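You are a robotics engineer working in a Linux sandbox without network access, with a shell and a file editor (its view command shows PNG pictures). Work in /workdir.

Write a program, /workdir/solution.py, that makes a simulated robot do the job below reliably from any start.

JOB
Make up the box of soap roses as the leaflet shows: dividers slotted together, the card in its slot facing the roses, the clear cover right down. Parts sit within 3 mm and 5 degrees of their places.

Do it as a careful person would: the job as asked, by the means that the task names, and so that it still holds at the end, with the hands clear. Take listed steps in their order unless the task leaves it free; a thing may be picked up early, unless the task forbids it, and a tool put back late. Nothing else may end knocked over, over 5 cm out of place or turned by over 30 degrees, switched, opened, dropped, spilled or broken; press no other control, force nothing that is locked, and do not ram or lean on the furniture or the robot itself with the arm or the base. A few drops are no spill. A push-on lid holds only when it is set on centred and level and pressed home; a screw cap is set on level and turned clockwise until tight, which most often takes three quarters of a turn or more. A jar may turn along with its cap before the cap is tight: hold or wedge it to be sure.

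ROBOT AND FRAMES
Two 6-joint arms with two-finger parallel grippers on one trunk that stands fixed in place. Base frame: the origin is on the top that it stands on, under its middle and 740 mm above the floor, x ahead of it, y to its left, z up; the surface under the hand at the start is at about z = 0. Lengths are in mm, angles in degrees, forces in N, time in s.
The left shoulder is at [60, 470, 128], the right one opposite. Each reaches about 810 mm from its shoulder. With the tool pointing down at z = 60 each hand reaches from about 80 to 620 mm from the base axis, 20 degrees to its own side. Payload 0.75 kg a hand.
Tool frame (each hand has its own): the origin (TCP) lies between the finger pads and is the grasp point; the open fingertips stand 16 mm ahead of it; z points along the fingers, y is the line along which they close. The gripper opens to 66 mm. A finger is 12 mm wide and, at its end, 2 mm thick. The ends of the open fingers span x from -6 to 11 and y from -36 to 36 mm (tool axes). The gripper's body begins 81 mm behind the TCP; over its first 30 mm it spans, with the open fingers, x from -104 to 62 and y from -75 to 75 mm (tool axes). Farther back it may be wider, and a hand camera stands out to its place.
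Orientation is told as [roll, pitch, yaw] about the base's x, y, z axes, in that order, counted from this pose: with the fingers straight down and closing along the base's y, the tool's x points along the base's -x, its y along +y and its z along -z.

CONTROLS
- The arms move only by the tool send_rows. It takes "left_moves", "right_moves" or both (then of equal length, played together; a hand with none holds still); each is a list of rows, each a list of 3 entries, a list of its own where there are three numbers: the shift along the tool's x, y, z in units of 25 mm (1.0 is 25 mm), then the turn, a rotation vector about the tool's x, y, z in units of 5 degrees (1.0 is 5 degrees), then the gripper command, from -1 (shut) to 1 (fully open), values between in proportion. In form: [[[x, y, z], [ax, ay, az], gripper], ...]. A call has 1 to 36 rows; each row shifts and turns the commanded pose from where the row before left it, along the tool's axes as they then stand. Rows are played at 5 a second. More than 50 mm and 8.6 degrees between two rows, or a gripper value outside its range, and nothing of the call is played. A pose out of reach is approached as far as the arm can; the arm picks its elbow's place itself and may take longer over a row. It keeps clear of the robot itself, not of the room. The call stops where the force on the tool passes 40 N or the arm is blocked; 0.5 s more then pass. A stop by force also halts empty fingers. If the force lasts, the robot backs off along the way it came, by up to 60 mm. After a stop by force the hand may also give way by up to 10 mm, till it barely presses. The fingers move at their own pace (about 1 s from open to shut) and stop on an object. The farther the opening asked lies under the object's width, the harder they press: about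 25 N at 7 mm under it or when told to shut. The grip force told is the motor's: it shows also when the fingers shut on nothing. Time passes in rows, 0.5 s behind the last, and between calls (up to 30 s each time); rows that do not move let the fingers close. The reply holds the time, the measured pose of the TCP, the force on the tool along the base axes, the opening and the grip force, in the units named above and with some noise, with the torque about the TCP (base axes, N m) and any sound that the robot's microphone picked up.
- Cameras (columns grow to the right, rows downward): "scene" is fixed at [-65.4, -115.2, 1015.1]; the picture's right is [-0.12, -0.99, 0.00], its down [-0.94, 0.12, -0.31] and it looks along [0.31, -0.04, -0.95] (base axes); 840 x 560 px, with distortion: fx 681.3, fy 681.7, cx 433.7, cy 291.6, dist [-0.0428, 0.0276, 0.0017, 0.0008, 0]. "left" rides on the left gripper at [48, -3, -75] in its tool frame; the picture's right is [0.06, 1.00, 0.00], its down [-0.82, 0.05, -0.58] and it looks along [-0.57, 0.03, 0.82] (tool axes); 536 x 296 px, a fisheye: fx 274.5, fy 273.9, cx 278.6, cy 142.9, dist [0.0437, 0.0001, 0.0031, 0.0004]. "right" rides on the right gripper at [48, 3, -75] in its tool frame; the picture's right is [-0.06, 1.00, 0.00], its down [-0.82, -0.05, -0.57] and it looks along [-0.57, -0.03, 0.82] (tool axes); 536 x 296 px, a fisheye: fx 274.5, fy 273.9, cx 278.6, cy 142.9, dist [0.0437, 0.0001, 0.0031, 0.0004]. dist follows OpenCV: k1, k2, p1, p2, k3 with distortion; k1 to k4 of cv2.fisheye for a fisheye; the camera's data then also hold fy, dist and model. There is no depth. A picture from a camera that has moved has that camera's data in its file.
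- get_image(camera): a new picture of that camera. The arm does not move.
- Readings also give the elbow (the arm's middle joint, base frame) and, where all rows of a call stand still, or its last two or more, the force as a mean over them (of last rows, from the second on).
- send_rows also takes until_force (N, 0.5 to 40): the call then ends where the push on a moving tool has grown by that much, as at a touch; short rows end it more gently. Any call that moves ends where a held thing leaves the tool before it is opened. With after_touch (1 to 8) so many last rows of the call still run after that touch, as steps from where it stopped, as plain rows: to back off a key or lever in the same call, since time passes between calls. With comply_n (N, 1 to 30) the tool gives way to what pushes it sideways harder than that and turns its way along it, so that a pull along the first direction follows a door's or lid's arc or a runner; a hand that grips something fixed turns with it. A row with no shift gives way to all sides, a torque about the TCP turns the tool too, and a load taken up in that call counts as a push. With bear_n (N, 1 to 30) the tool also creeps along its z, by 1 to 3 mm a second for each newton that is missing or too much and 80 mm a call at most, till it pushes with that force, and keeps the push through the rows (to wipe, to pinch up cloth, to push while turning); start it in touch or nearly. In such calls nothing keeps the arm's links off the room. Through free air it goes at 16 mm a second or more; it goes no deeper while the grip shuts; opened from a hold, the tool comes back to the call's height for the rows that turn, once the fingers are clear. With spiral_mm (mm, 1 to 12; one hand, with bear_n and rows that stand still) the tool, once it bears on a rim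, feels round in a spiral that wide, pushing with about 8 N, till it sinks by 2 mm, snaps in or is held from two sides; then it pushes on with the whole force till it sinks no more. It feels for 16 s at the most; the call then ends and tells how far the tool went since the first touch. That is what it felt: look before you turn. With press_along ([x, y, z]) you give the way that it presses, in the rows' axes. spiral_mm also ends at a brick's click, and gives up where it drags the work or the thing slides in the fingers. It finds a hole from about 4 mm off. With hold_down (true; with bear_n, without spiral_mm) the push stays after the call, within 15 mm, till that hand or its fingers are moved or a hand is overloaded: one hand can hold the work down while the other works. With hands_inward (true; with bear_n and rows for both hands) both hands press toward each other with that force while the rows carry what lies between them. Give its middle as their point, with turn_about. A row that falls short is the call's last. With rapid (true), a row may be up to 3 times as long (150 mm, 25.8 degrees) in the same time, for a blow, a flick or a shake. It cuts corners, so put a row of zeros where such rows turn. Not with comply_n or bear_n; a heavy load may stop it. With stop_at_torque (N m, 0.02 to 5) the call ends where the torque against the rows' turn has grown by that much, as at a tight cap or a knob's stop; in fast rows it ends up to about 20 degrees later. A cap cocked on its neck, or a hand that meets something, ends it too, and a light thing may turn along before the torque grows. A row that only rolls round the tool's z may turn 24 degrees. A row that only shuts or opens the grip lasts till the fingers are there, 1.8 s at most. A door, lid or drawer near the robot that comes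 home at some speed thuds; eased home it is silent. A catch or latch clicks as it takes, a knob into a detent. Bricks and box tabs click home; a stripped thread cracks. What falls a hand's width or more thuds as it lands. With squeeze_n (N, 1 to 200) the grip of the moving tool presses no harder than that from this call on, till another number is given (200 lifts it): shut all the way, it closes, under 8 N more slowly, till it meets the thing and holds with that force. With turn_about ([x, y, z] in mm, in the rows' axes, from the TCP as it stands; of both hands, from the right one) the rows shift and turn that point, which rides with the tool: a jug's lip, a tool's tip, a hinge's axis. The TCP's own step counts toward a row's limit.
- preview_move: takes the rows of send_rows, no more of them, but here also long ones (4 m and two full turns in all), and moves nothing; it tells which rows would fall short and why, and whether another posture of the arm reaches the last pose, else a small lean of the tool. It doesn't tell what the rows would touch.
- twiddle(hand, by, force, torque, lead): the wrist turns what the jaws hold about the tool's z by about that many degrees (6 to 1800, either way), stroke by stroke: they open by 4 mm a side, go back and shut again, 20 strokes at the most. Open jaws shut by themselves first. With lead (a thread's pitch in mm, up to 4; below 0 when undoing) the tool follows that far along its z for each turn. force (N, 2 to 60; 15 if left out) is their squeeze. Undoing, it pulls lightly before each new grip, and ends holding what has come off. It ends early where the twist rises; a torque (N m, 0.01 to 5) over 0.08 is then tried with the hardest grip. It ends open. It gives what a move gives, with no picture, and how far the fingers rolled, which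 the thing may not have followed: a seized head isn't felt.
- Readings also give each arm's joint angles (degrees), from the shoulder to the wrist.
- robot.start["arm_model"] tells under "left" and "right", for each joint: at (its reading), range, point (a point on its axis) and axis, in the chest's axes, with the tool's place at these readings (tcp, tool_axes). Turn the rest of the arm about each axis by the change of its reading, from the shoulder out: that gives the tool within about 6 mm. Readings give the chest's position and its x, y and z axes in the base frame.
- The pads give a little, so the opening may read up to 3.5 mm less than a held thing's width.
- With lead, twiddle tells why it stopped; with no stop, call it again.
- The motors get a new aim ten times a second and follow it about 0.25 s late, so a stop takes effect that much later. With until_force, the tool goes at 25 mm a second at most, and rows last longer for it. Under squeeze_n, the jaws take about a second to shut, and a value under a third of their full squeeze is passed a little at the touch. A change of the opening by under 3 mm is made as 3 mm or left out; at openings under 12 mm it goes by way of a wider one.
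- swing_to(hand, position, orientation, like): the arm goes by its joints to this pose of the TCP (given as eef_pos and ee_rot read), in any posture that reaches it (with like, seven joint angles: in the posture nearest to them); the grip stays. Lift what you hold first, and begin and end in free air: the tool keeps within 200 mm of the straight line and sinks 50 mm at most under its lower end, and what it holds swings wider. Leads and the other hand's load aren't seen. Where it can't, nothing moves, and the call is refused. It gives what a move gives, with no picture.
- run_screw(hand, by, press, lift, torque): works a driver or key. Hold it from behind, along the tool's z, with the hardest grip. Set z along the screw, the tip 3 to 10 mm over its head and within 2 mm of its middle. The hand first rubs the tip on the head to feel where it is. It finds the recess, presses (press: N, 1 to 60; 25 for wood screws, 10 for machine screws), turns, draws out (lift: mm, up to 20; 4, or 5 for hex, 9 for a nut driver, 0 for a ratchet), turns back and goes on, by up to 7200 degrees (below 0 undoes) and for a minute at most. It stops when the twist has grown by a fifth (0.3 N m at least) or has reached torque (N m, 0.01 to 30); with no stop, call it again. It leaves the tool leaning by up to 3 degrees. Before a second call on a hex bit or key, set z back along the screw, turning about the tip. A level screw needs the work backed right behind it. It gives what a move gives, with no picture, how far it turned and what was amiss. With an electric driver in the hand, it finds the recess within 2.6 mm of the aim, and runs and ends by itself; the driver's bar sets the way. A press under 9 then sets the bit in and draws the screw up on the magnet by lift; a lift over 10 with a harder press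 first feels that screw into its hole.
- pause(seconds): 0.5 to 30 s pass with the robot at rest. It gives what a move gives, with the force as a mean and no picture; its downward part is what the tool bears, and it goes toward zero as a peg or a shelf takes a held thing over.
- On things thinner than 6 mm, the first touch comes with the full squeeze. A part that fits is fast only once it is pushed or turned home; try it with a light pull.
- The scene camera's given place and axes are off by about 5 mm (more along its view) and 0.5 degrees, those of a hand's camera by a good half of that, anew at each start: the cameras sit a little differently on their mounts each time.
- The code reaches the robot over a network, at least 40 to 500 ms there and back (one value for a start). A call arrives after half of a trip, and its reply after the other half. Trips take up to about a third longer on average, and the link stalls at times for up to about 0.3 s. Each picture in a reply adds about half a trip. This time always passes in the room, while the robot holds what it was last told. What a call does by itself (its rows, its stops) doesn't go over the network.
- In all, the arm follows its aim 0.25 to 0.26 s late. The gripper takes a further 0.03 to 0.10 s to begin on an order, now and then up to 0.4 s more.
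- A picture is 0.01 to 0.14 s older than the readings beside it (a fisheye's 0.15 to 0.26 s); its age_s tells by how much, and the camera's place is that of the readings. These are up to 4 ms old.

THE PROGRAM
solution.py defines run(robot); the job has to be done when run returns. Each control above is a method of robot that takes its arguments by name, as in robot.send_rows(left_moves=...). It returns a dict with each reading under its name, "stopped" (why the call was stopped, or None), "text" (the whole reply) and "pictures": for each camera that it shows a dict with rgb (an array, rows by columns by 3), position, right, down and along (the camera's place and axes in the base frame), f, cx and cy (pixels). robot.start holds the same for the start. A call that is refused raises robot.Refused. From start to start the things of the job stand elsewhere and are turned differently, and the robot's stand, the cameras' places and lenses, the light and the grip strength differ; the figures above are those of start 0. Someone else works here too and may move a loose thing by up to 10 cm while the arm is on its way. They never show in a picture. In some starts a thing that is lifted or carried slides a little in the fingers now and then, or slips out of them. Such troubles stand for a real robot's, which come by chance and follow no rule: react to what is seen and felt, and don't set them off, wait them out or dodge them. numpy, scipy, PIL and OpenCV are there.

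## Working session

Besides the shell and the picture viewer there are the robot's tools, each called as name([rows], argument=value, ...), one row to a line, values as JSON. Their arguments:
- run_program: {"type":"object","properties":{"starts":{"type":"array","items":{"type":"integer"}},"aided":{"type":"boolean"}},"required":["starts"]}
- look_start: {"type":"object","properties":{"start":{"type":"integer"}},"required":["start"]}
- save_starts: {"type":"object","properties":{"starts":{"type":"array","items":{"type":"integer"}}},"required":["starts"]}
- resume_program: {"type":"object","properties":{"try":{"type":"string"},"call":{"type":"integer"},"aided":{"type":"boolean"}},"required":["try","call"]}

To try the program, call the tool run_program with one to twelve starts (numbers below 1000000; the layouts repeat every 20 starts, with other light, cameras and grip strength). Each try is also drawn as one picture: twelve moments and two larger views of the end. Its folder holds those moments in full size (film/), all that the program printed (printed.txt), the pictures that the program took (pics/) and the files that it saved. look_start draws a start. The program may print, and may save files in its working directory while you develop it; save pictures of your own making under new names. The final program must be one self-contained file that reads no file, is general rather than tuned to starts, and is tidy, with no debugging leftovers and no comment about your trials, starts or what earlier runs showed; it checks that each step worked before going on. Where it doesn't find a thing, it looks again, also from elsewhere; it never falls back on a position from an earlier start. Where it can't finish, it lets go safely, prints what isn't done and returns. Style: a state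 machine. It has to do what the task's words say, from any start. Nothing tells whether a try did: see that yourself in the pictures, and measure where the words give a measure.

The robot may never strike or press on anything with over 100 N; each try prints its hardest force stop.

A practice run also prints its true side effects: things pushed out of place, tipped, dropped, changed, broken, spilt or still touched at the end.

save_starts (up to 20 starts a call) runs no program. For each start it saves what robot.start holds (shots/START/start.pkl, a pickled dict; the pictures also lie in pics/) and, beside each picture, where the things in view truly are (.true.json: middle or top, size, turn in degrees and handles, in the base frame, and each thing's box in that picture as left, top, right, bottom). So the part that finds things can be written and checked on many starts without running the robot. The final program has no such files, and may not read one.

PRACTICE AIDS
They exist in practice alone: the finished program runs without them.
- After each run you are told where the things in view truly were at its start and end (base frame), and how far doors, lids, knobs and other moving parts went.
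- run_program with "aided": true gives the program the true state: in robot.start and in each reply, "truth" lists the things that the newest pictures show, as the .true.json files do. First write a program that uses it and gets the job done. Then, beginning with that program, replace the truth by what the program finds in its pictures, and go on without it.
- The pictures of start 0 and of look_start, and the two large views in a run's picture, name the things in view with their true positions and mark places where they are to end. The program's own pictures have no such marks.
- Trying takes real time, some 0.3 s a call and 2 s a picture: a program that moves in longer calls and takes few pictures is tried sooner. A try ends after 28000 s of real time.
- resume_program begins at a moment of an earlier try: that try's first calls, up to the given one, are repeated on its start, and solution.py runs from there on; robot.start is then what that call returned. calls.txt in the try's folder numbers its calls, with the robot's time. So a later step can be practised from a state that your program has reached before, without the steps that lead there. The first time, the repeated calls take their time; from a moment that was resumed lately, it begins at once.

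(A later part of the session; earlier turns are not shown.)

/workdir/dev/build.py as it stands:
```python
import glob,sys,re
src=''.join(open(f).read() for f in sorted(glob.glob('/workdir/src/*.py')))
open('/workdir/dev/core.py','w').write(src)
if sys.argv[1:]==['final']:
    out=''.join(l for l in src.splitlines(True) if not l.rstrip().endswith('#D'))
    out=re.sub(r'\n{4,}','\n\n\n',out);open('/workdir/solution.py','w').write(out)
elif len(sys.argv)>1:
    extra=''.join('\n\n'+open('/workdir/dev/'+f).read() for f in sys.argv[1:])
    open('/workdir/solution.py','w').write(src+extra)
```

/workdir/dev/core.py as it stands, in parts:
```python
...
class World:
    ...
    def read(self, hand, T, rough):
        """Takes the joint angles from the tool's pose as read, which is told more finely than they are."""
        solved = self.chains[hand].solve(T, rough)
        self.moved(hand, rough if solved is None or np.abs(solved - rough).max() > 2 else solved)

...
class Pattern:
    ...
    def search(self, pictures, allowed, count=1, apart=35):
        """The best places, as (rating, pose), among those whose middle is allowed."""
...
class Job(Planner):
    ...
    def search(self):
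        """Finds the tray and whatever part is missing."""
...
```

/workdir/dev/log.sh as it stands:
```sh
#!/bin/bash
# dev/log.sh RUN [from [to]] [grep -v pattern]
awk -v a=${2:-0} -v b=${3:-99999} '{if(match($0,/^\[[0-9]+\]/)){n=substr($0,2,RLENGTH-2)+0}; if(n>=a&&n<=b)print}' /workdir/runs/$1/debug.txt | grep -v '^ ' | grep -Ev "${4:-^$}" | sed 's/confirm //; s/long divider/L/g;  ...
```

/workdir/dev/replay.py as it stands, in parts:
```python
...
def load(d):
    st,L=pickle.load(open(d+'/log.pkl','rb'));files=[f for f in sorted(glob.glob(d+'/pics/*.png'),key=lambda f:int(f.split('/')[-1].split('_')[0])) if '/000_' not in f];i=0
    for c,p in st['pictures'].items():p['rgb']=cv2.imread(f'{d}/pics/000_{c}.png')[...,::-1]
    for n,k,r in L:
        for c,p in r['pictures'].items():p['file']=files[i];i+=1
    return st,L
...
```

```bash
cd /workdir && bash dev/log.sh 023_start100 84 140 | cut -c1-170; python - <<'EOF'
import pickle
st,L=pickle.load(open('/workdir/runs/023_start100/log.pkl','rb'))
for i in range(103,125):
    n,k,r=L[i]
    T=r.get('truth') or []
    if n=='send_rows':print(i+1,[(t['name'][:6],t['centre'],t['yaw'],t['tilt']) for t in T if 'tray' in t['name'] or 'divider' in t['name']], r.get('right_eef_pos'),r.get('right_gripper_width'),r['stopped'])
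EOF
```

```text
[85] down 9 [1.4 1.2 4.4]
[86] down 0 [0.7 -0.9 -0.5]
[86] at grip [0.66 -0.87 -0.5 -0.08 -0.05 -0.04]
[87] shut 0.7 [-0.36 -0.33 -1.95 -0.28 0.06 0.05]
[89] S1 True 64/73 3/3 61/70
[89] lifted S1 [-150.9 102.7 36.6] 89.9 r-1.2 p-0.1 true [-150.8 100.4 36. ] -90 t1
[89] == carry
[93] tray True 280/299 107/123 173/176
[93] S1 True 110/117 13/17 97/100
[93] sight S1 [-29.8 -4. 75.9] 89.8 r-1.4 p0.0 true [-29.9 -4.5 76. ] -90 t1
[93] == line_up
[99] tray True 261/278 104/117 157/161
[99] S1 True 108/118 19/20 89/98
[99] sight S1 [-32.8 -2.5 62.9] -89.9 r0.6 p-0.1 true [-33. -2.6 63. ] -89 t3
[100] down 31 [1. 0.4 1.8]
[101] == slide_in
[102] down 26.0 [0.6 1.3 -0.3]
[103] down 20.6 [0.1 0.4 -0.2]
[104] down 15.2 [0.8 1. 2.7]
[105] tray True 124/125 49/49 75/76
[105] S1 True 60/65 14/15 46/50
[105] sight S1 [-32.4 -3.5 43.6] -88.9 r1.2 p-2.1 true [-31.9 -3.6 44. ] -89 t4
[106] down 9.8 [-0.2 2.1 2. ]
[107] down 4.4 [0.4 1.5 2.8]
[108] down -1 [0.5 1.9 6.9]
[109] down -3.5 [0.7 2.3 9.1]
[110] down -6 [1.2 2.4 11.7]
[110] !! the right hand is held up on its way down
[110] == recover
[111] == get_ready
[111] == search
[111] == carry
[116] tray False 14/276 2/118 11/158
[116] tray False 28/270 22/114 6/156 x4
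[116] !! the tray is not where it should be
[116] == recover
[117] == get_ready
[117] == search
[120] tray search 1.01 [271.94 -153.27 90. ]
[122] tray 441/447 143/145 298/302 | [] [276.78 -160.01 -92.02]
[122] == carry
[127] tray True 292/318 85/103 207/214
[127] S1 True 129/151 27/40 102/111
[127] sight S1 [-30.8 -1.6 77.1] 89.9 r-0.5 p-7.0 true [-31. -1.5 77. ] -90 t7
[127] == line_up
[133] tray True 271/294 83/97 188/197
[133] S1 True 183/192 33/38 150/154
[133] sight S1 [-30.4 -3.8 60.5] -89.7 r-1.6 p0.2 true [-30.9 -4.5 61. ] -90 t1
[134] down 31 [0.5 0.7 2.9]
[136] == slide_in
[137] down 26.0 [-1.4 0.3 -0.8]
[138] down 20.6 [-0.1 0.9 0.9]
[139] down 15.2 [1.2 1. 0.6]
[140] tray True 165/169 36/36 129/133
[140] S1 True 81/83 27/28 54/55
[140] sight S1 [-31.1 -3.4 40.8] -89.9 r-0.3 p0.1 true [-30.9 -3.1 41. ] -90 t3
104 [('gift t', [298.0, -167.0, 27.0], -91.0, 0), ('long d', [295.0, -167.0, 33.0], -91.0, 0), ('short ', [295.0, -135.0, 53.0], 0.0, 4), ('short ', [401.0, 30.0, 23.0], -1.0, 0)] [269.0, -125.6, 65.4] 0.7 None
106 [('gift t', [298.0, -166.0, 27.0], -91.0, 0), ('long d', [296.0, -166.0, 33.0], -91.0, 0), ('short ', [296.0, -133.0, 49.0], 0.0, 7), ('short ', [401.0, 30.0, 23.0], -1.0, 0)] [269.8, -123.9, 58.6] 0.7 None
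107 [('gift t', [299.0, -166.0, 27.0], -92.0, 0), ('long d', [296.0, -165.0, 33.0], -92.0, 0), ('short ', [296.0, -134.0, 45.0], -1.0, 8), ('short ', [401.0, 30.0, 23.0], -1.0, 0)] [270.4, -124.7, 54.0] 0.7 None
108 [('gift t', [299.0, -166.0, 27.0], -92.0, 0), ('long d', [296.0, -165.0, 33.0], -92.0, 0), ('short ', [296.0, -134.0, 43.0], -1.0, 8), ('short ', [401.0, 30.0, 23.0], -1.0, 0)] [270.5, -124.3, 52.7] 0.7 None
109 [('gift t', [299.0, -165.0, 27.0], -92.0, 0), ('long d', [296.0, -165.0, 33.0], -92.0, 0), ('short ', [297.0, -134.0, 43.0], -2.0, 8), ('short ', [401.0, 30.0, 23.0], -1.0, 0)] [270.6, -123.9, 52.4] 0.7 None
110 [('gift t', [299.0, -165.0, 27.0], -92.0, 0), ('long d', [297.0, -164.0, 33.0], -92.0, 0), ('short ', [297.0, -133.0, 43.0], -2.0, 8), ('short ', [401.0, 30.0, 23.0], -1.0, 0)] [271.1, -123.9, 52.5] 0.7 None
111 [('gift t', [300.0, -165.0, 51.0], -91.0, 5), ('long d', [298.0, -165.0, 57.0], -91.0, 5), ('short ', [298.0, -134.0, 71.0], -2.0, 8), ('short ', [401.0, 30.0, 23.0], -1.0, 0)] [272.1, -124.9, 79.9] 0.7 None
112 [('gift t', [301.0, -164.0, 52.0], -91.0, 7), ('long d', [298.0, -164.0, 58.0], -91.0, 7), ('short ', [298.0, -134.0, 73.0], -2.0, 8), ('short ', [401.0, 30.0, 23.0], -1.0, 0)] [272.6, -123.8, 82.4] 0.7 None
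113 [('gift t', [298.0, -167.0, 65.0], -91.0, 6), ('long d', [296.0, -167.0, 71.0], -91.0, 6), ('short ', [296.0, -136.0, 86.0], -1.0, 7), ('short ', [401.0, 30.0, 23.0], -1.0, 0)] [270.9, -126.7, 95.2] 0.7 None
114 [('gift t', [299.0, -166.0, 66.0], -91.0, 6), ('long d', [296.0, -166.0, 72.0], -91.0, 6), ('short ', [297.0, -136.0, 87.0], -1.0, 7), ('short ', [401.0, 30.0, 23.0], -1.0, 0)] [271.3, -126.1, 96.7] 0.7 None
117 [('gift t', [298.0, -167.0, 96.0], -91.0, 7), ('long d', [296.0, -167.0, 102.0], -91.0, 7), ('short ', [296.0, -136.0, 119.0], -2.0, 7), ('short ', [401.0, 30.0, 23.0], -1.0, 0)] [271.7, -126.2, 128.6] 0.7 None
118 [('gift t', [283.0, -160.0, 27.0], -91.0, 0), ('long d', [279.0, -160.0, 33.0], -91.0, 0), ('short ', [268.0, -421.0, 249.0], 20.0, 9), ('short ', [401.0, 30.0, 23.0], -1.0, 0)] [247.3, -430.6, 261.3] 0.7 None
119 [('gift t', [283.0, -160.0, 27.0], -91.0, 0), ('long d', [279.0, -160.0, 33.0], -91.0, 0), ('short ', [268.0, -421.0, 250.0], 20.0, 9), ('short ', [401.0, 30.0, 23.0], -1.0, 0)] [247.5, -430.7, 262.2] 0.7 None
121 [('gift t', [283.0, -160.0, 27.0], -91.0, 0), ('long d', [279.0, -160.0, 33.0], -91.0, 0), ('short ', [269.0, -421.0, 251.0], 20.0, 10), ('short ', [401.0, 30.0, 23.0], -1.0, 0)] [247.4, -430.6, 263.4] 0.7 None
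123 [('gift t', [283.0, -160.0, 27.0], -91.0, 0), ('long d', [279.0, -160.0, 33.0], -91.0, 0), ('short ', [269.0, -421.0, 252.0], 20.0, 10), ('short ', [401.0, 30.0, 23.0], -1.0, 0)] [247.4, -430.8, 263.8] 0.7 None
124 [('gift t', [283.0, -160.0, 27.0], -91.0, 0), ('long d', [279.0, -160.0, 33.0], -91.0, 0), ('short ', [282.0, -128.0, 88.0], -1.0, 7), ('short ', [401.0, 30.0, 23.0], -1.0, 0)] [256.2, -117.9, 97.1] 0.7 None
125 [('gift t', [283.0, -160.0, 27.0], -91.0, 0), ('long d', [279.0, -160.0, 33.0], -91.0, 0), ('short ', [282.0, -129.0, 86.0], -1.0, 7), ('short ', [401.0, 30.0, 23.0], -1.0, 0)] [255.8, -118.5, 95.7] 0.7 None
```

```bash
cd /workdir && cp /tmp/src_bak7/*.py src/ && python dev/build.py && cat > dev/t50.py <<'EOF'
"""the plates' and the cover's slip in the fingers at the sight half way in"""
import sys,glob,re;import numpy as np
rows=[]
for pre in sys.argv[1:]:
  for d in sorted(glob.glob(f'/workdir/runs/{pre}*')):
    lines=open(d+'/debug.txt').read().split('\n')
    for i,l in enumerate(lines):
        if '== slide_in' not in l:continue
        seg=[]
        for m in lines[i+1:]:
            if '==' in m:break
            seg.append(m)
        s=[k for k,m in enumerate(seg) if ' sight ' in m]
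        if not s:continue
        m=seg[s[0]];name=m.split('sight ')[1].split('[')[0].strip()
        g=re.search(r'\[\s*(\S+)\s+(\S+)\s+(\S+)\s*\] (\S+) r(\S+) p(\S+)',m[m.index('sight'):]);x,y,z,yaw,r,p=map(float,g.groups())
        dn=[k for k in seg[:s[0]] if ' down ' in k][-1];h=float(dn.split()[2]);miss=float(dn.split('[')[2].rstrip(']').split()[2])
        c={'cover':53.5,'card':39.5}.get(name,24.5);L={'cover':100,'card':36,'long divider':93.5}.get(name,62.5)
        rise=z-c-h-miss;slip=rise+abs(np.radians(p))*L
        bad=[k for k in seg if '!!' in k]
        last=[k for k in seg if ' down ' in k][-1]
        rows.append((name.split()[0],slip,f'{d[-11:]} {m.split()[0]} rise {rise:.1f} p {p} miss {miss} end {z-c-h+abs(np.radians(p))*L:.1f} t{m.split(" t")[2][:2] if "true" in m else ""} last {last.split("down")[1]} {bad[0][-30:] if bad else ""}'))
for kind in ('long','short','card','cover'):
    R=sorted([r for r in rows if r[0]==kind],key=lambda r:-r[1]);v=np.array([r[1] for r in R])
    print(kind,len(R),'median %.1f p90 %.1f'%(np.median(v),np.percentile(v,90)))
    for r in R[:12 if kind=='short' else 7]:print('  %.1f'%r[1],r[2])
EOF
python dev/t50.py 019 020 021 022 023
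```

```text
long 56 median 0.6 p90 1.5
  3.1 020_start32 [74] rise -0.0 p -1.9 miss 1.6 end 4.7 t2 last  -3.5 [ 0.2 -0.5  2.7] 
  2.5 021_start66 [51] rise 0.1 p -1.5 miss 0.9 end 3.4 t3 last  -3.5 [ 1.2 -0.1  3.7] 
  2.1 23_start104 [70] rise -0.0 p 1.3 miss 1.1 end 3.2 t2 last  -3.5 [1.1 1.8 3.9] 
  2.0 022_start83 [66] rise 0.7 p -0.8 miss 2.4 end 4.4 t0 last  -3.5 [-0.2 -0.1  3.8] 
  1.6 022_start75 [66] rise 0.8 p -0.5 miss 1.3 end 2.9 t1 last  -1 [-0.2 -0.1  1.1] 
  1.5 023_start95 [62] rise -0.1 p -1.0 miss 1.0 end 2.5 t1 last  -1 [0.3 0.4 1.5] 
  1.5 022_start81 [64] rise 1.0 p -0.3 miss 5.5 end 7.0 t2 last  -6 [1.1 1.2 5.2] 
short 109 median 0.5 p90 2.0
  4.1 022_start66 [135] rise 1.9 p -2.0 miss 1.8 end 5.9 t3 last  -1 [ 0.2 -0.7  1.7] 
  3.8 023_start93 [133] rise 2.2 p -1.5 miss 0.0 end 3.8 t2 last  -3.5 [1.9 1.4 3.8] 
  3.5 23_start100 [105] rise 1.2 p -2.1 miss 2.7 end 6.2 t4 last  -6 [ 1.2  2.4 11.7] and is held up on its way down
  3.2 020_start41 [102] rise 1.3 p 1.7 miss 0.6 end 3.8 t2 last  -1 [-0.   0.3  1.1] 
  2.9 021_start61 [134] rise 1.8 p 1.0 miss -4.4 end -1.5 t1 last  -1 [ 0.7 -0.1  0.6] 
  2.9 020_start36 [128] rise 1.8 p -1.0 miss 6.8 end 9.7 t1 last  15.2 [ 2.2 -2.4  6.8] ivider 1 has caught on an edge
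  2.5 020_start37 [131] rise 1.3 p -1.1 miss 0.7 end 3.2 t1 last  -1 [1.2 0.  0.6] 
  2.3 021_start71 [143] rise 1.5 p 0.7 miss -0.5 end 1.8 t0 last  -6 [0.6 1.3 7.3] 
  2.2 022_start88 [142] rise 1.5 p -0.6 miss 1.4 end 3.6 t1 last  -6 [ 0.2 -1.6  6.6] 
  2.1 021_start75 [136] rise 1.0 p 1.0 miss -0.4 end 1.7 t1 last  -1 [0.1 0.  0.7] 
  2.0 022_start81 [159] rise 1.5 p 0.5 miss 2.9 end 4.9 t0 last  -3.5 [0.  0.1 4. ] 
  2.0 023_start95 [106] rise 0.8 p 1.1 miss 1.5 end 3.5 t2 last  -3.5 [ 0.1 -0.1  2. ] 
card 60 median 0.7 p90 1.5
  3.0 021_start78 [187] rise 1.1 p 3.0 miss 8.5 end 11.5 t4 last  13.7 [ 1.  -0.5  8.5] the card has caught on an edge
  2.3 023_start99 [201] rise 0.5 p -2.9 miss -1.0 end 1.3 t1 last  0 [-0.2 -2.  -0.5] 
  2.2 021_start64 [164] rise 0.3 p 3.1 miss -2.8 end -0.6 t4 last  0 [ 1.8 -0.4  0.4] 
  1.8 022_start83 [206] rise 1.2 p -0.9 miss -1.1 end 0.7 t1 last  0 [-0.4 -0.4  0.6] 
  1.6 021_start79 [176] rise -0.3 p 3.1 miss 0.3 end 1.9 t4 last  0 [ 0.7 -0.6  2. ] 
  1.6 020_start27 [195] rise 1.2 p 0.6 miss 0.3 end 1.9 t1 last  0 [ 0.5 -0.5  0.5] 
  1.5 021_start78 [206] rise 0.9 p -0.9 miss 1.1 end 2.6 t2 last  0 [0.3 1.9 0.9] 
cover 59 median 0.4 p90 4.0
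  7.7 020_start54 [519] rise 0.4 p -4.2 miss -1.9 end 5.8 t6 last  14.0 [-0.1  0.2 -1.9] he cover has caught on an edge
  6.2 020_start54 [505] rise -0.1 p -3.6 miss -2.2 end 4.0 t5 last  14.0 [-0.5 -0.  -2.2] he cover has caught on an edge
  6.0 019_start34 [587] rise 0.6 p -3.1 miss 0.1 end 6.1 t3 last  -3.5 [-0.5  1.2  3.9] 
  4.7 023_start93 [457] rise -0.5 p 3.0 miss -0.5 end 4.2 t4 last  -1 [0.3 1.  1.2] 
  4.3 022_start78 [531] rise 0.1 p -2.4 miss 0.9 end 5.2 t3 last  -1 [ 0.5 -0.8  1. ] 
  4.1 020_start41 [498] rise 0.6 p -2.0 miss 1.3 end 5.4 t2 last  -6 [-0.5  2.3  5.7] 
  4.0 023_start96 [472] rise 0.2 p 2.2 miss 0.6 end 4.6 t2 last  -1 [0.9 0.4 0.8] 
```

```bash
cd /workdir && bash dev/log.sh 023_start94 10 150 'tray True' | grep -E 'card|!!|C ' | cut -c1-150 | head -50; cat src/e_search.py
```

```text
[33] search card 0.7 [455.85 -386.07 -100.51] [-3. -3.]
[36] search card 0.71 [458.56 -387.02 -99.58] [-0. -4.]
[39] search card 0.66 [457.47 -386.3 -97.65] [-2. -3.]
[41] search card 0.66 [457.7 -386.35 -97.51] [-1. -3.]
[44] search card 0.66 [458.25 -385.87 -92.94] [-1. -3.]
[46] search card 0.66 [458.6 -387.8 -92.9] [-0. -5.]
[46] !! not found: card
[60] search card 0.7 [457.25 -386.6 -100.6 ] [-2. -4.]
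[63] search card 0.73 [459.55 -386.45 -98.9 ] [1. -3.]
[66] search card 0.54 [247.14 -5.94 135.24] [-212. 377.]
[69] search card 0.43 [331. 105. -15.86] [-128. 488.]
[72] search card 0.5 [250. 106.65 103. ] [-209. 490.]
[75] search card 0.48 [249.14 66.52 152.11] [-210. 450.]
[78] search card 0.6 [459.9 -386.3 -93.25] [1. -3.]
[80] search card 0.5 [238.7 119.74 -172.74] [-220. 503.]
[80] !! not found: card
[94] search card 0.7 [458.6 -387.3 -100.1] [-0. -4.]
[97] search card 0.74 [462.42 -387.18 -94.12] [3. -4.]
[100] search card 0.66 [460. -387.65 -91.35] [1. -5.]
[102] search card 0.52 [237.65 118.8 -171.05] [-221. 502.]
[104] search card 0.58 [380.7 113.83 -111.58] [-78. 497.]
[107] search card 0.52 [332.28 128.65 162.86] [-127. 512.]
[110] search card 0.53 [323.93 116.07 62.83] [-135. 499.]
[113] search card 0.48 [238.33 118.09 -167.02] [-221. 501.]
[113] !! not found: card
[127] search card 0.72 [460. -387.35 -90.35] [1. -4.]
[130] search card 0.83 [462. -386.67 -90.32] [3. -4.]


# ---------------------------------------------------------------- finding things

def plan_grid(centre, half, step):
    """A square of points on a level plane."""
    u = np.arange(-half, half + step / 2, step)
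    return np.stack(np.meshgrid(u, u, [0.0], indexing="ij"), -1)[:, :, 0] + centre


def search_tray(picture, centre, half, empty):
    """The best match for the tray's dark rim: its score and its pose, which may be turned round."""
    step = 3.0
    grid = plan_grid((centre[0], centre[1], BOARD_TOP + RIM - 2), half, step)
    rgb, seen = picture.sample(grid)
    value = rgb.max(2)
    dark = np.clip((0.55 - value / np.percentile(value[seen], 70)) / 0.15, 0, 1) * seen
    dark = dark.astype(np.float32)
    rim = (cv2.dilate(dark, np.ones((3, 3), np.uint8)) - 0.55) * seen
    light = (0.35 - dark) * seen
    patch, best = plan_grid((0, 0, 0), 150, step), (-np.inf, None)
    for yaw in np.arange(0, 180, 3.0):
        local = apply(turn(z=-yaw), patch)
        out = np.maximum(np.abs(local[..., 0]) - 94, np.abs(local[..., 1]) - 66)
        score = 0
        for image, weight, area in ((rim, 2.0, np.abs(out) < 2), (light, 0.7 * empty, (out < -14) & (out > -40)),
                                    (light, 0.7 if empty else 1.0, (out > 16) & (out < 26))):
            score = score + weight * cv2.filter2D(image.astype(np.float32), -1, area / area.sum(),
                                                  borderType=cv2.BORDER_CONSTANT)
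        at = np.unravel_index(score.argmax(), score.shape)
        if score[at] > best[0]:
            best = score[at], pose((*grid[at][:2], BOARD_TOP), (0, 0, yaw))
    return best


class Pattern:
    """Groups of points of a standing thing that have a colour (weight above 0) or lack it."""

    def __init__(self, colour, height, period, groups, faces=()):
        self.colour, self.height, self.period, self.groups = colour, height, period, groups
        self.faces = faces      # of a plate: the sides along its y from which it can be told

    def worth(self, picture, places):
        """How much a picture counts for each place: a plate cannot be told edge-on."""
        sight = unit(picture.camera[:3, 3] - np.c_[places[:, :2], np.full(len(places), BOARD_TOP + self.height)])
        yaws = np.radians(places[:, 2:])
        facing = np.cos(yaws) * sight[:, 1:2] - np.sin(yaws) * sight[:, :1]
        return sum(ramp(side * facing, 0.15, 0.3) for side in self.faces) if self.faces else 1

    def rate(self, pictures, places):
        """For places (x, y, yaw), the evidence from -1 to 1; what is out of sight counts as 0."""
        cos, sin = np.cos(np.radians(places[:, 2:])), np.sin(np.radians(places[:, 2:]))
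        total, worths = 0, [self.worth(picture, places) for picture in pictures]
        for colour, weight, (x, y, z) in ((c, w, p.T) for c, w, p in self.groups):
            points = np.stack(np.broadcast_arrays(places[:, :1] + cos * x - sin * y,
                                                  places[:, 1:2] + sin * x + cos * y, BOARD_TOP + z), -1)
            samples = [picture.sample(points, picture.masks[colour]) for picture in pictures]
            voices = [seen * worth for (_, seen), worth in zip(samples, worths)]
            votes = sum((2 * values - 1) * voice for (values, _), voice in zip(samples, voices))
            total = total + weight * (votes / np.maximum(1, sum(voices))).mean(1)
        return total / sum(abs(weight) for _, weight, _ in self.groups)

    def search(self, pictures, allowed, count=1, apart=35):
        """The best places, as (rating, pose), among those whose middle is allowed."""
        seeds = np.vstack([p.on_plane(np.argwhere((p.masks[self.colour] > 0.6) & p.free)[:, ::-1],
                                      BOARD_TOP + self.height) for p in pictures])
        seeds = np.unique(np.rint(seeds[:, :2] / 5), axis=0) * 5
        seeds = seeds[allowed(seeds)]
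        yaws = np.arange(0, self.period, 6.0)
        seeds = seeds[::len(seeds) * len(yaws) // 30000 + 1]
        places = np.c_[np.repeat(seeds, len(yaws), 0), np.tile(yaws, len(seeds))]
        ratings, found = self.rate(pictures, places) if len(places) else [], []
        while len(places) and len(found) < count + 2:
            best = places[ratings.argmax()]
            for step in (2.0, 0.7):
                near = best + lattice(*[np.arange(-3, 4) * step] * 2, np.arange(-2, 3) * step)
                close = self.rate(pictures, near)
                best = near[close > close.max() - 0.01].mean(0)
            found.append((close.max(), pose((*best[:2], BOARD_TOP), (0, 0, best[2]))))
            far = norm(places[:, :2] - best[:2]) > apart
            places, ratings = places[far], ratings[far]
        return sorted(found, key=lambda hit: -hit[0])[:count]


def divider_pattern(length):
    along, end = np.linspace(-1, 1, 10) * (length / 2 - 5), length / 2
    return Pattern("gold", 17, 180, [
        ("gold", 3, lattice(along, [0], [13, 23])),
        ("gold", 1, lattice([5 - end, end - 5], [0], [7, 15, 23])),
        ("gold", -1, lattice(along[::2], [0], [-9, 38])),
        ("gold", -1.5, lattice([-end - 6, end + 6, -end - 16, end + 16], [0], [15]))], (-1, 1))


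def rose_pattern(colour):
    return Pattern(colour, 26, 1, [(colour, 2, np.r_[circle(17, 26), circle(8, 34, 6)]),
                                   (colour, -1, circle(33, 26))])


PATTERNS = {
    "long divider": divider_pattern(187),
    "short divider": divider_pattern(125),
    "card": Pattern("ink", 23, 360, [
        ("script", 1, lattice([-2, 2], [0], [21, 25])),
        ("script", 1, lattice([-16, -8, 8, 16], [0], [46])),
        ("ink", -1, np.r_[lattice([-28, -14, 14, 28], [0], [16, 24, 33]), lattice([0], [0], [8, 35])]),
        ("white", 2, np.r_[lattice([-30, -14, 14, 30], [0], [16, 25, 34]), lattice([-30, 30], [0], [44, 52])]),
        ("white", -1.5, np.r_[lattice([-44, 44], [0], [10, 28, 46]), lattice([-25, 0, 25], [0], [-9, 68])])], (-1,)),
    "pink rose": rose_pattern("pink"),
    "purple rose": rose_pattern("purple"),
    "cover": Pattern("red", COVER_TOP + 8, 180, [
        ("red", 3, lattice([-90, -75, -60, -45, 45, 60, 75, 90], [0], [COVER_TOP])),
        ("red", 1, lattice([-26, 26], [-9, 9], [COVER_TOP + 10])),
        ("red", -1, lattice([-80, -60, 60, 80], [-14, 14], [COVER_TOP])),
        ("red", -0.5, lattice([-115, 115], [0], [COVER_TOP + 3]))]),
}
```

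```bash
cd /workdir && cat dev/pics.py | head -20; ls runs/023_start94/pics | head -30; python dev/pics.py 023_start94 3 1 24-37
```

```text
"""python dev/pics.py RUNDIR cols scale calls...: plain pictures of the listed calls (a-b for ranges)."""
import sys;sys.path.insert(0,'/workdir/dev')
from replay import *
st,L=load('/workdir/runs/'+sys.argv[1]);s=float(sys.argv[3]);ims=[]
for a in sys.argv[4:]:
    lo,hi=map(int,a.split('-')) if '-' in a else (int(a),)*2
    for i in range(lo,min(hi,len(L))+1):
        for c,p in L[i-1][2]['pictures'].items():
            im=cv2.resize(cv2.imread(p['file']),(int(536*s),int(296*s)),interpolation=cv2.INTER_CUBIC);cv2.putText(im,f'{i}{c[0]}',(5,20),0,.7,(0,255,255),2);ims.append(im)
sheet(ims,int(sys.argv[2]))
000_left.json
000_left.png
000_right.json
000_right.png
000_scene.json
000_scene.png
001_left.json
001_left.png
003_left.json
003_left.png
006_left.json
006_left.png
007_right.json
007_right.png
010_right.json
010_right.png
013_right.json
013_right.png
016_right.json
016_right.png
018_right.json
018_right.png
021_right.json
021_right.png
023_right.json
023_right.png
026_right.json
026_right.png
029_right.json
029_right.png
```

View /workdir/dev/a.png

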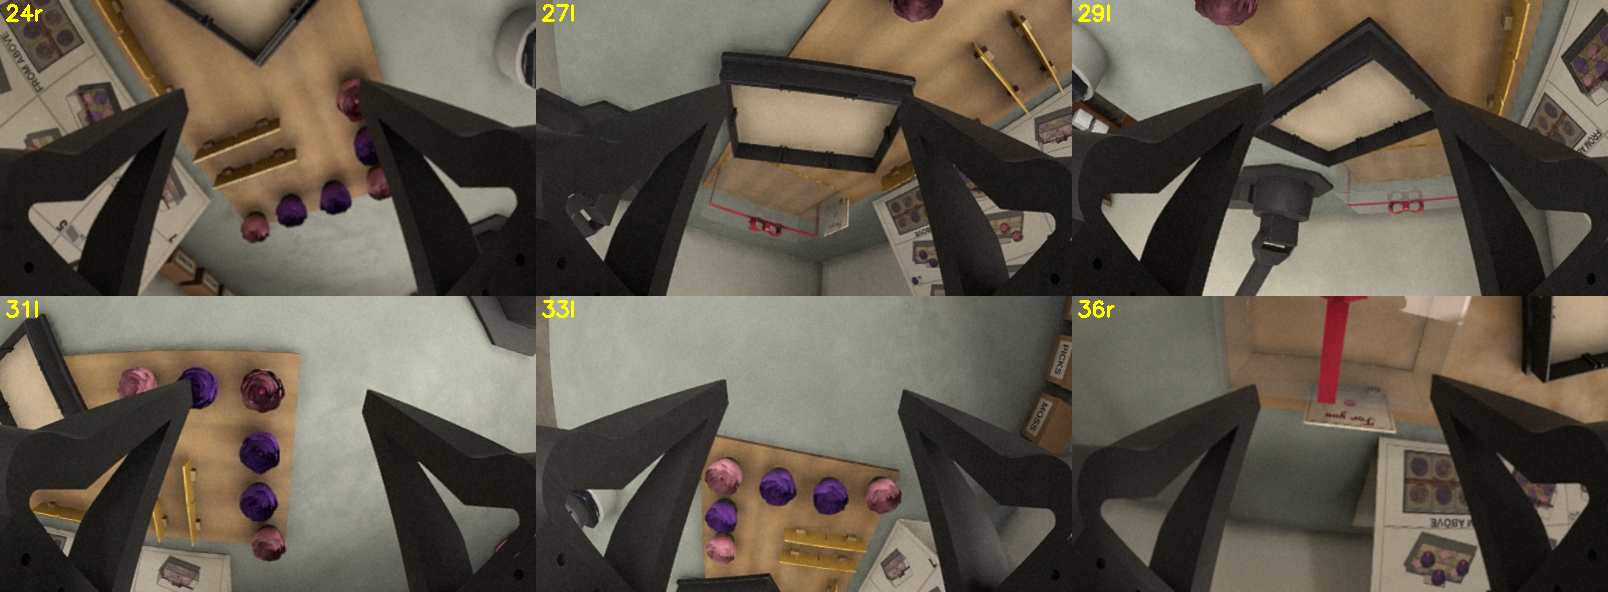

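```bash
cd /workdir && cat dev/t27.py | head -30; cat dev/replay.py | head -60; cat src/d_world.py | sed -n 1,295p
```

```text
import sys;sys.path.insert(0,'/workdir/dev')
from show import *
import pickle,time
def job_at(run,call):
    d='/workdir/runs/'+run;st,L=load(d);S=[s for s in pickle.load(open(d+'/snaps.pkl','rb')) if s[1]<=call]
    class R:Refused=KeyError
    r=R();r.start={**st,'pictures':{h:{**st['pictures'][h],'rgb':np.full((296,536,3),100,np.uint8)} for h in HANDS}};j=Job(r);j.world.adopt(world_of(st,S[-1][2]));j.unknown=19
    w0=world_of(st,next(s[2] for s in S if s[4]=='long divider'));T=w0.pose('long divider');T=pose(T[:3,3],(0,0,heading(T)));j.board=T@turn(z=180*(T[0,1]<0))
    for h,a in j.arms.items():
        a.opening=a.jaws=next(r[h+'_gripper_width'] for n,k,r in L[:call][::-1] if h+'_gripper_width' in r)
        def move(*poses,a=a,**k):a.world.joints[a.hand]=a.posture(poses[-1])
        a.move=move
    return j
if __name__=='__main__':
  for call,name in ((158,'long divider'),(588,'cover'),(153,'card')):
    j=job_at('018_start2' if name=='card' else '018_start14',call);w=j.world;watcher=j.arms['left'];T=w.pose('tray')@STEPS[name][1][0];point=apply(T,middle(name)+(0,0,15));way=point-watcher.chain.shoulder
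    yaws=np.degrees(np.arctan2(way[1],way[0]))+np.arange(-70,71,10);print(twist(T),twist(j.board),twist(j.arms['right'].tool@DOWN))
    for least in (30,15):
        try:
            t=time.time();j.aim_camera(watcher,point,300,60,yaws[np.abs(wrap(yaws-heading(T),180))>least],15);print(least,twist(watcher.tool@DOWN),time.time()-t);break
        except OutOfReach as e:print(least,e)
"""python dev/replay.py RUNDIR [new] [sSCALE] [cCOLS] calls...: replays a run offline; draws the overlays of the listed calls.
A call may be N (all its overlays, merged per picture) or N:x:y:w:h (cropped)."""
import sys,pickle,glob,importlib.util,cv2,numpy as np
sys.path.insert(0,'/workdir/dev')
from viz import *
class End(BaseException):pass
def load(d):
    st,L=pickle.load(open(d+'/log.pkl','rb'));files=[f for f in sorted(glob.glob(d+'/pics/*.png'),key=lambda f:int(f.split('/')[-1].split('_')[0])) if '/000_' not in f];i=0
    for c,p in st['pictures'].items():p['rgb']=cv2.imread(f'{d}/pics/000_{c}.png')[...,::-1]
    for n,k,r in L:
        for c,p in r['pictures'].items():p['file']=files[i];i+=1
    return st,L
def module(path):
    sp=importlib.util.spec_from_file_location('sol',path);C=importlib.util.module_from_spec(sp);sp.loader.exec_module(C);return C
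class Replay:
    Refused=ValueError
    def __init__(s,d,C,want=(),scale=1.5):s.start,s.L=load(d);s.i=0;s.C=C;s.want=want;s.ims={};s.scale=scale
    def __getattr__(s,name):
        def call(**kw):
            if s.i>=len(s.L) or (s.want and s.i>=max(s.want)):raise End
            n,k,r=s.L[s.i];s.i+=1
            if n!=name:print('diverged at',s.i);raise End
            for p in r['pictures'].values():p['rgb']=cv2.imread(p['file'])[...,::-1]
            return r
        return call
    def show(s,i,w,pic,names):
        if i in s.want:
            key=(i,pic.hand,id(pic));s.ims[key]=overlay(s.C,w,pic,names,s.scale,base=s.ims.get(key))
    def sheet(s,cols):
        ims=[]
        for (i,h,_),im in s.ims.items():
            if s.want[i]:x,y,w,hh=[int(v*s.scale) for v in s.want[i]];im=cv2.getRectSubPix(im,(w,hh),(x,y))
            cv2.putText(im,f'{i}{h[0]}',(5,20),0,.7,(0,255,255),2);ims.append(im)
        if ims:sheet(ims,cols)
if __name__=='__main__':
    d='/workdir/runs/'+sys.argv[1];a=sys.argv[2:];C=module('/workdir/solution.py' if 'new' in a else d+'/solution.py')
    opt={v[0]:float(v[1:]) for v in a if v[0] in 'sc'}
    want={int(v.split(':')[0]):[int(u) for u in v.split(':')[1:]] for v in a if v[0].isdigit()}
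    R=Replay(d,C,want,opt.get('s',1.4))
    try:C.run(R)
    except (End,C.Trouble):pass
    R.sheet(int(opt.get('c',2)))


# ---------------------------------------------------------------- the filter

ARM_SIGMA = np.r_[3, 1.5, 2, 4, 4, 3,                  # joint offsets
                  0, 0.4, 0.4, 0.4, 0.4, 0,            # sag of each joint
                  2.2, 1.8, 3.5, 0.25, 0.25, 0.25,     # camera mount
                  4, 4, 2, 0.6, 0.6, 0]                # foot of the arm
ARM_DRIFT = 0.015
JOINT_NOISE = np.array([0.04, 0.04, 0.04, 0.06, 0.06, 0.06])
STANDING = np.array([1, 1, 0.003, 0.002, 0.002, 0.6])
LEAST_STEP = {"dark": 0.13, "black": 0.04, "gold": 0.05, "white": 0.08, "red": 0.08,
              "pink": 0.3, "purple": 0.3}


class Fit:
    """How well a thing's outline matched: counts of all its points, of those that fix its x, and its y."""

    def __init__(self, expected=np.zeros(3), matched=np.zeros(3)):
        self.expected, self.matched = expected, matched
        self.merit = matched[0] / (expected[0] + 20)

    def __add__(self, other):
        return Fit(self.expected + other.expected, self.matched + other.matched)

    @property
    def there(self):
        """Whether the thing is there; None if too little of it shows to tell."""
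        if self.expected[0] < 20:
            return None
        if (self.matched > self.expected * (0.5, 0.3, 0.3) + (3, -3, -3)).all():
            return True
        return False if self.matched[0] < 0.3 * self.expected[0] else None

    def __repr__(self):  #D
        return " ".join(f"{m:.0f}/{e:.0f}" for m, e in zip(self.matched, self.expected))  #D


class World:
    """Joint offsets, sag and camera mount of both arms, and the poses of the parts, in one filter."""

    def __init__(self, chains):
        self.chains = chains
        sizes = [(hand, len(ARM_SIGMA)) for hand in HANDS] + [(name, 6) for name in SHAPES]
        sizes += [(hand + " play", 6) for hand in HANDS]
        ends = np.cumsum([size for _, size in sizes])
        self.slots = {name: np.arange(end - size, end) for (name, size), end in zip(sizes, ends)}
        self.x, self.P = np.zeros(ends[-1]), np.zeros((ends[-1], ends[-1]))
        self.joints = {hand: chains[hand].zero for hand in HANDS}
        self.anchors, self.holders = {}, {}
        self.fixtures = set()       # the dividers that are in, whose outlines count as the tray's
        for hand in HANDS:
            self.reset(hand, ARM_SIGMA)
            self.reset(hand + " play", JOINT_NOISE)

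    def clone(self):
        twin = copy.copy(self)
        for name in ("x", "P", "joints", "anchors", "holders"):
            setattr(twin, name, copy.copy(getattr(self, name)))
        return twin

    def adopt(self, twin):
        vars(self).update(vars(twin))

    def reset(self, name, sigma):
        i = self.slots[name]
        self.x[i], self.P[i, :], self.P[:, i] = 0, 0, 0
        self.loosen(name, sigma)

    def loosen(self, name, sigma):
        """Allows for an unseen change; a part that is held turns about the fingertips."""
        i, change = self.slots[name][:len(sigma)], np.diag(sigma).astype(float)
        if self.holders.get(name) in HANDS:
            change[:3, 3:] = np.cross(apply(inverse(self.anchors[name]), FINGER_TIP), np.radians(change[3:, 3:])).T
        self.P[np.ix_(i, i)] += change @ change.T

    def sigma(self, name):
        return np.sqrt(np.abs(np.diag(self.P)[self.slots[name]]))

    def read(self, hand, T, rough):
        """Takes the joint angles from the tool's pose as read, which is told more finely than they are."""
        solved = self.chains[hand].solve(T, rough)
        self.moved(hand, rough if solved is None or np.abs(solved - rough).max() > 2 else solved)

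    def moved(self, hand, joints):
        travel = np.abs(joints - self.joints[hand])
        self.loosen(hand, ARM_DRIFT * np.sqrt(travel + travel.mean()))
        kept, play = np.exp(-travel / 0.5), self.slots[hand + " play"]
        self.x[play] *= kept
        self.P[play, :] *= kept[:, None]
        self.P[:, play] *= kept
        self.loosen(hand + " play", JOINT_NOISE * np.sqrt(1 - kept ** 2))
        self.joints[hand] = joints

    def put(self, name, T, sigma, holder=None):
        """Sets a part's pose in the frame of what it rides with."""
        self.anchors[name], self.holders[name] = T, holder
        self.reset(name, sigma)

    def forget(self, name):
        self.anchors.pop(name, None)
        self.holders.pop(name, None)
        self.fixtures.discard(name)

    def joint_error(self, hand, q, x=None):
        x = self.x if x is None else x
        arm = x[self.slots[hand]]
        return arm[:6] + arm[6:12] * self.chains[hand].leverage(q) + x[self.slots[hand + " play"]]

    def foot(self, hand, x=None):
        x = self.x if x is None else x
        shoulder = pose(self.chains[hand].shoulder)
        return shoulder @ pose6(x[self.slots[hand][18:]]) @ inverse(shoulder)

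    def tool(self, hand, x=None, q=None):
        q = self.joints[hand] if q is None else q
        return self.foot(hand, x) @ self.chains[hand].forward(q + self.joint_error(hand, q, x))

    def readings_for(self, hand, T, near=None):
        """The joint readings at which the tool truly has the pose T, or None."""
        chain, T = self.chains[hand], inverse(self.foot(hand)) @ T
        q = chain.reach(T) if near is None else chain.solve(T, near)
        return None if q is None else q - self.joint_error(hand, q - self.x[self.slots[hand][:6]])

    def mount(self, hand, x=None):
        x = self.x if x is None else x
        return self.chains[hand].mount @ pose6(x[self.slots[hand][12:18]])

    def grip(self, name, x=None):
        x = self.x if x is None else x
        return self.anchors[name] @ pose6(x[self.slots[name]])

    def frame(self, holder, x=None):
        """The pose of what a part rides with: a hand, the tray, or the table (None)."""
        return np.eye(4) if not holder else self.tool(holder, x) if holder in HANDS else self.grip(holder, x)

    def pose(self, name):
        return self.frame(self.holders[name]) @ self.grip(name)

    def in_camera(self, hand, names, x):
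        """The poses of the named parts (None: the hand's own tool) in that hand's camera frame."""
        frames = {h: self.frame(h, x) for h in {hand} | {self.holders[name] for name in names if name}}
        camera = inverse(frames[hand] @ self.mount(hand, x))
        return {name: camera @ frames[self.holders[name]] @ self.grip(name, x) if name
                else camera @ frames[hand] for name in names}

    def register(self, picture):
        hand = picture.hand
        picture.camera = self.tool(hand, q=picture.joints) @ self.mount(hand)
        picture.mask_fingers(self.mount(hand), 3 if self.sigma(hand)[12:15].max() < 1 else 12)

    def cast(self, hand, poses, rays):
        """Distance and colour name of the first known thing along rays in the camera frame."""
        depth, colours = np.full(len(rays), np.inf), np.full(len(rays), "", "U6")
        solids = [(T, SHAPES[name]) for name, T in poses.items() if name]
        camera = inverse(self.tool(hand) @ self.mount(hand))
        solids.append((camera @ self.tool(OTHER[hand]), HAND_SHAPE))
        for T, shape in solids:
            distance, colour = shape.hit(inverse(T)[:3, 3], rays @ T[:3, :3])
            nearer = distance < depth
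            depth[nearer], colours[nearer] = distance[nearer], colour[nearer]
        return depth, colours

    def outline(self, picture, name, poses):
        """The sample points that should show as the thing's outline, their outward normals, colours and worth."""
        T, eye = poses[name], inverse(poses[name])[:3, 3]
        if name:
            points, tangents, tints = SHAPES[name].samples(eye)
        else:
            points, tangents, inward = finger_edges(picture.opening)
        seen = apply(T, points)
        pixels = picture.project(seen)
        along = picture.project(apply(T, points + 0.1 * tangents)) - pixels
        normals = unit(along)[:, ::-1] * (1, -1)
        if not name:
            into = picture.project(apply(T, points + 0.1 * inward)) - pixels
            keep = picture.inside(pixels)
            normals *= -np.sign((into * normals).sum(1))[:, None]
            return points[keep], normals[keep], np.full(keep.sum(), "dark"), np.ones(keep.sum())
        keep = picture.clear(pixels) & (norm(along) * norm(seen) > 4)
        points, seen, pixels, normals, tints = (values[keep] for values in (points, seen, pixels, normals, tints))
        probes = pixels + normals * np.array([0, -0.4, 0.4, -1.6, 1.6])[:, None, None]
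        depth, colours = self.cast(picture.hand, poses, picture.rays(probes.reshape(-1, 2)))
        depth, colours = depth.reshape(5, -1), colours.reshape(5, -1)
        own = colours == tints
        keep = (depth[0] > norm(seen) - 1) & (own[1] != own[2]) & (own[1] == own[3]) & (own[2] == own[4])
        keep &= (colours != "other").all(0)
        shaded = np.isin(colours, ("cream", "pink", "purple")).any(0) & (name == "tray" and bool(self.fixtures))
        worth = np.where(shaded | (tints != SHAPES[name].colour), 0.25, 1)
        if "cover" in poses:    # it dims what lies behind it, and its rim may be taken for a divider
            cover, U = SHAPES["cover"], inverse(poses["cover"])
            behind = cover.hit(U[:3, 3], unit(seen) @ U[:3, :3].T, through="")[0] < norm(seen) - 3
            worth[behind] *= 0.3 if name == "cover" else 0.6
            if name in self.fixtures:
                rim = picture.project(apply(poses["cover"], cover.points[cover.tints == "gold"]))
                keep &= norm(pixels[:, None] - rim).min(1) > 9
        normals *= np.where(own[1], 1, -1)[:, None]
        return SHAPES[name].refine(points[keep]), normals[keep], tints[keep], worth[keep]

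    def fit(self, picture, thing, reach=12, guess=None):
        """Refines the filter by a thing's outline (None: the fingers') and rates the match."""
        hand, now = picture.hand, self.joints[picture.hand]
        names = [thing] + sorted(self.fixtures if thing == "tray" else ())
        self.moved(hand, picture.joints)
        prior, x = self.P, self.x.copy()
        if guess is not None:
            x[self.slots[thing]] = twist(inverse(self.anchors[thing]) @ guess)
        known = [None] + list(self.anchors)
        poses = self.in_camera(hand, known, x)
        blocks = {hand} | {self.holders[n] for n in names if n and self.holders[n]}
        blocks |= {b + " play" for b in blocks if b in HANDS} | {n for n in names if n}
        slopes = {name: np.zeros((6, len(x))) for name in names}
        for i in np.concatenate([self.slots[b] for b in blocks]):
            nudged = self.in_camera(hand, names, x + 0.01 * (np.arange(len(x)) == i))
            for name in names:
                slopes[name][:, i] = twist(inverse(poses[name]) @ nudged[name]) / 0.01
        self.register(picture)
        for limit in (reach, reach * 0.7, reach * 0.45, reach * 0.3, 2.5, 2.5):
            matches = {name: self.match(picture, name, poses, slopes[name], limit) for name in names}
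            for _ in range(3):
                H, g, total = np.zeros_like(prior), np.zeros(len(x)), Fit()
                for name, (points, normals, targets, scale, slack, counts, expected) in matches.items():
                    misses = ((targets - picture.project(apply(poses[name], points))) * normals).sum(1)
                    J = edge_slopes(picture, poses[name], points, normals) @ slopes[name]
                    weights = 1 / (1 + (misses / scale) ** 2) ** 2 / scale ** 2 / max(1, len(points) / 100)
                    H += J.T @ (J * weights[:, None])
                    g += J.T @ (weights * (misses + J @ (x - self.x)))
                    share = 1 if name == thing else 0.5
                    total += Fit(share * expected, share * counts[np.abs(misses) < slack].sum(0))
                P = np.linalg.solve(np.eye(len(x)) + prior @ H, prior)
                x = self.x + P @ g
                poses = self.in_camera(hand, known, x)
        self.x, self.P = x, (P + P.T) / 2
        self.register(picture)
        self.moved(hand, now)
        return total

    def find_mount(self, pictures):
        """Finds how a camera sits on its hand by where the open fingers show in its pictures."""
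        hand, scores = pictures[0].hand, 0
        shifts = lattice(*[np.arange(-half, half + 0.1, 0.6) for half in (7.8, 6.6, 12.6)])
        poses = self.in_camera(hand, [None], self.x)
        for picture in pictures:
            points, normals, *_ = self.outline(picture, None, poses)
            pixels = picture.project(apply(poses[None], points) - shifts[:, None]).astype(np.float32)
            soft = cv2.GaussianBlur(picture.rgb, (0, 0), 1)
            vivid = soft[..., 0] + 2 * np.ptp(soft, axis=2)     # the fingers are dark and have no colour
            outer, inner = (cv2.remap(vivid, pixels + np.float32(side * normals), None, cv2.INTER_LINEAR,
                                      borderMode=cv2.BORDER_REPLICATE) for side in (2, -2))
            scores = scores + np.clip((outer - inner) / picture.level, -0.7, 0.7).sum(1)
        place = self.slots[hand][12:15]
        self.x[place], self.P[place, place] = shifts[scores.argmax()], 0.7 ** 2
        for picture in pictures:
            self.fit(picture, None, 6)

    def choose(self, pictures, name, candidates, sigma):
        """Adopts the candidate pose whose outline suits the pictures best; returns its fits."""
        trials = []
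        for T in candidates:
            twin = self.clone()
            twin.put(name, T, sigma)
            trials.append((sum((twin.fit(picture, name, 16) for picture in pictures), Fit()), twin))
        trials.sort(key=lambda trial: -trial[0].merit)
        self.adopt(trials[0][1])
        return [fit for fit, _ in trials]

    def match(self, picture, name, poses, slopes, limit):
        """Outline points with the picture's edges next to them, how far to trust these, and their counts."""
        points, normals, tints, worth = self.outline(picture, name, poses)
        seen = apply(poses[name], points)
        pixels = picture.project(seen)
        if not len(points):
            return points, normals, pixels, np.ones(0), 1, np.zeros((0, 3)), np.zeros(3)
        roughness = SHAPES[name].roughness if name else 0
        slack = max(1.2, 1.5 * roughness * picture.focal[0] / norm(seen).mean())
        worth = worth * ((tints == "white") | ~picture.dazzled(pixels - 1.5 * normals))
        own = edge_slopes(picture, poses[name], points, normals)
        counts, J = np.c_[np.ones(len(own)), unit(own[:, :2]) ** 2] * worth[:, None], own @ slopes
        reach = np.clip(np.minimum(3 * np.sqrt(((J @ self.P) * J).sum(1)), limit), 2.2 * slack, None)
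        offsets, found = np.zeros(len(points)), np.zeros(len(points), bool)
        for colour in np.unique(tints):
            alike = tints == colour
            offsets[alike], steps = picture.find_edges(colour, pixels[alike], normals[alike], reach[alike])
            found[alike] = steps > LEAST_STEP[colour]
        targets = pixels + normals * offsets[:, None]
        scale = np.maximum(0.7, (reach - 1.5) * 0.7)
        return points[found], normals[found], targets[found], scale[found], slack, counts[found], counts.sum(0)


def edge_slopes(picture, T, points, normals):
    """How far each outline point moves along its normal for a small twist of the thing."""
    pixels = picture.project(apply(T, points))
    moves = np.stack([picture.project(apply(T, points + 0.01 * axis)) - pixels for axis in np.eye(3)], 2)
    shift = np.einsum("nk,nkj->nj", normals, moves) / 0.01
    return np.c_[shift, np.radians(np.cross(points, shift))]
```

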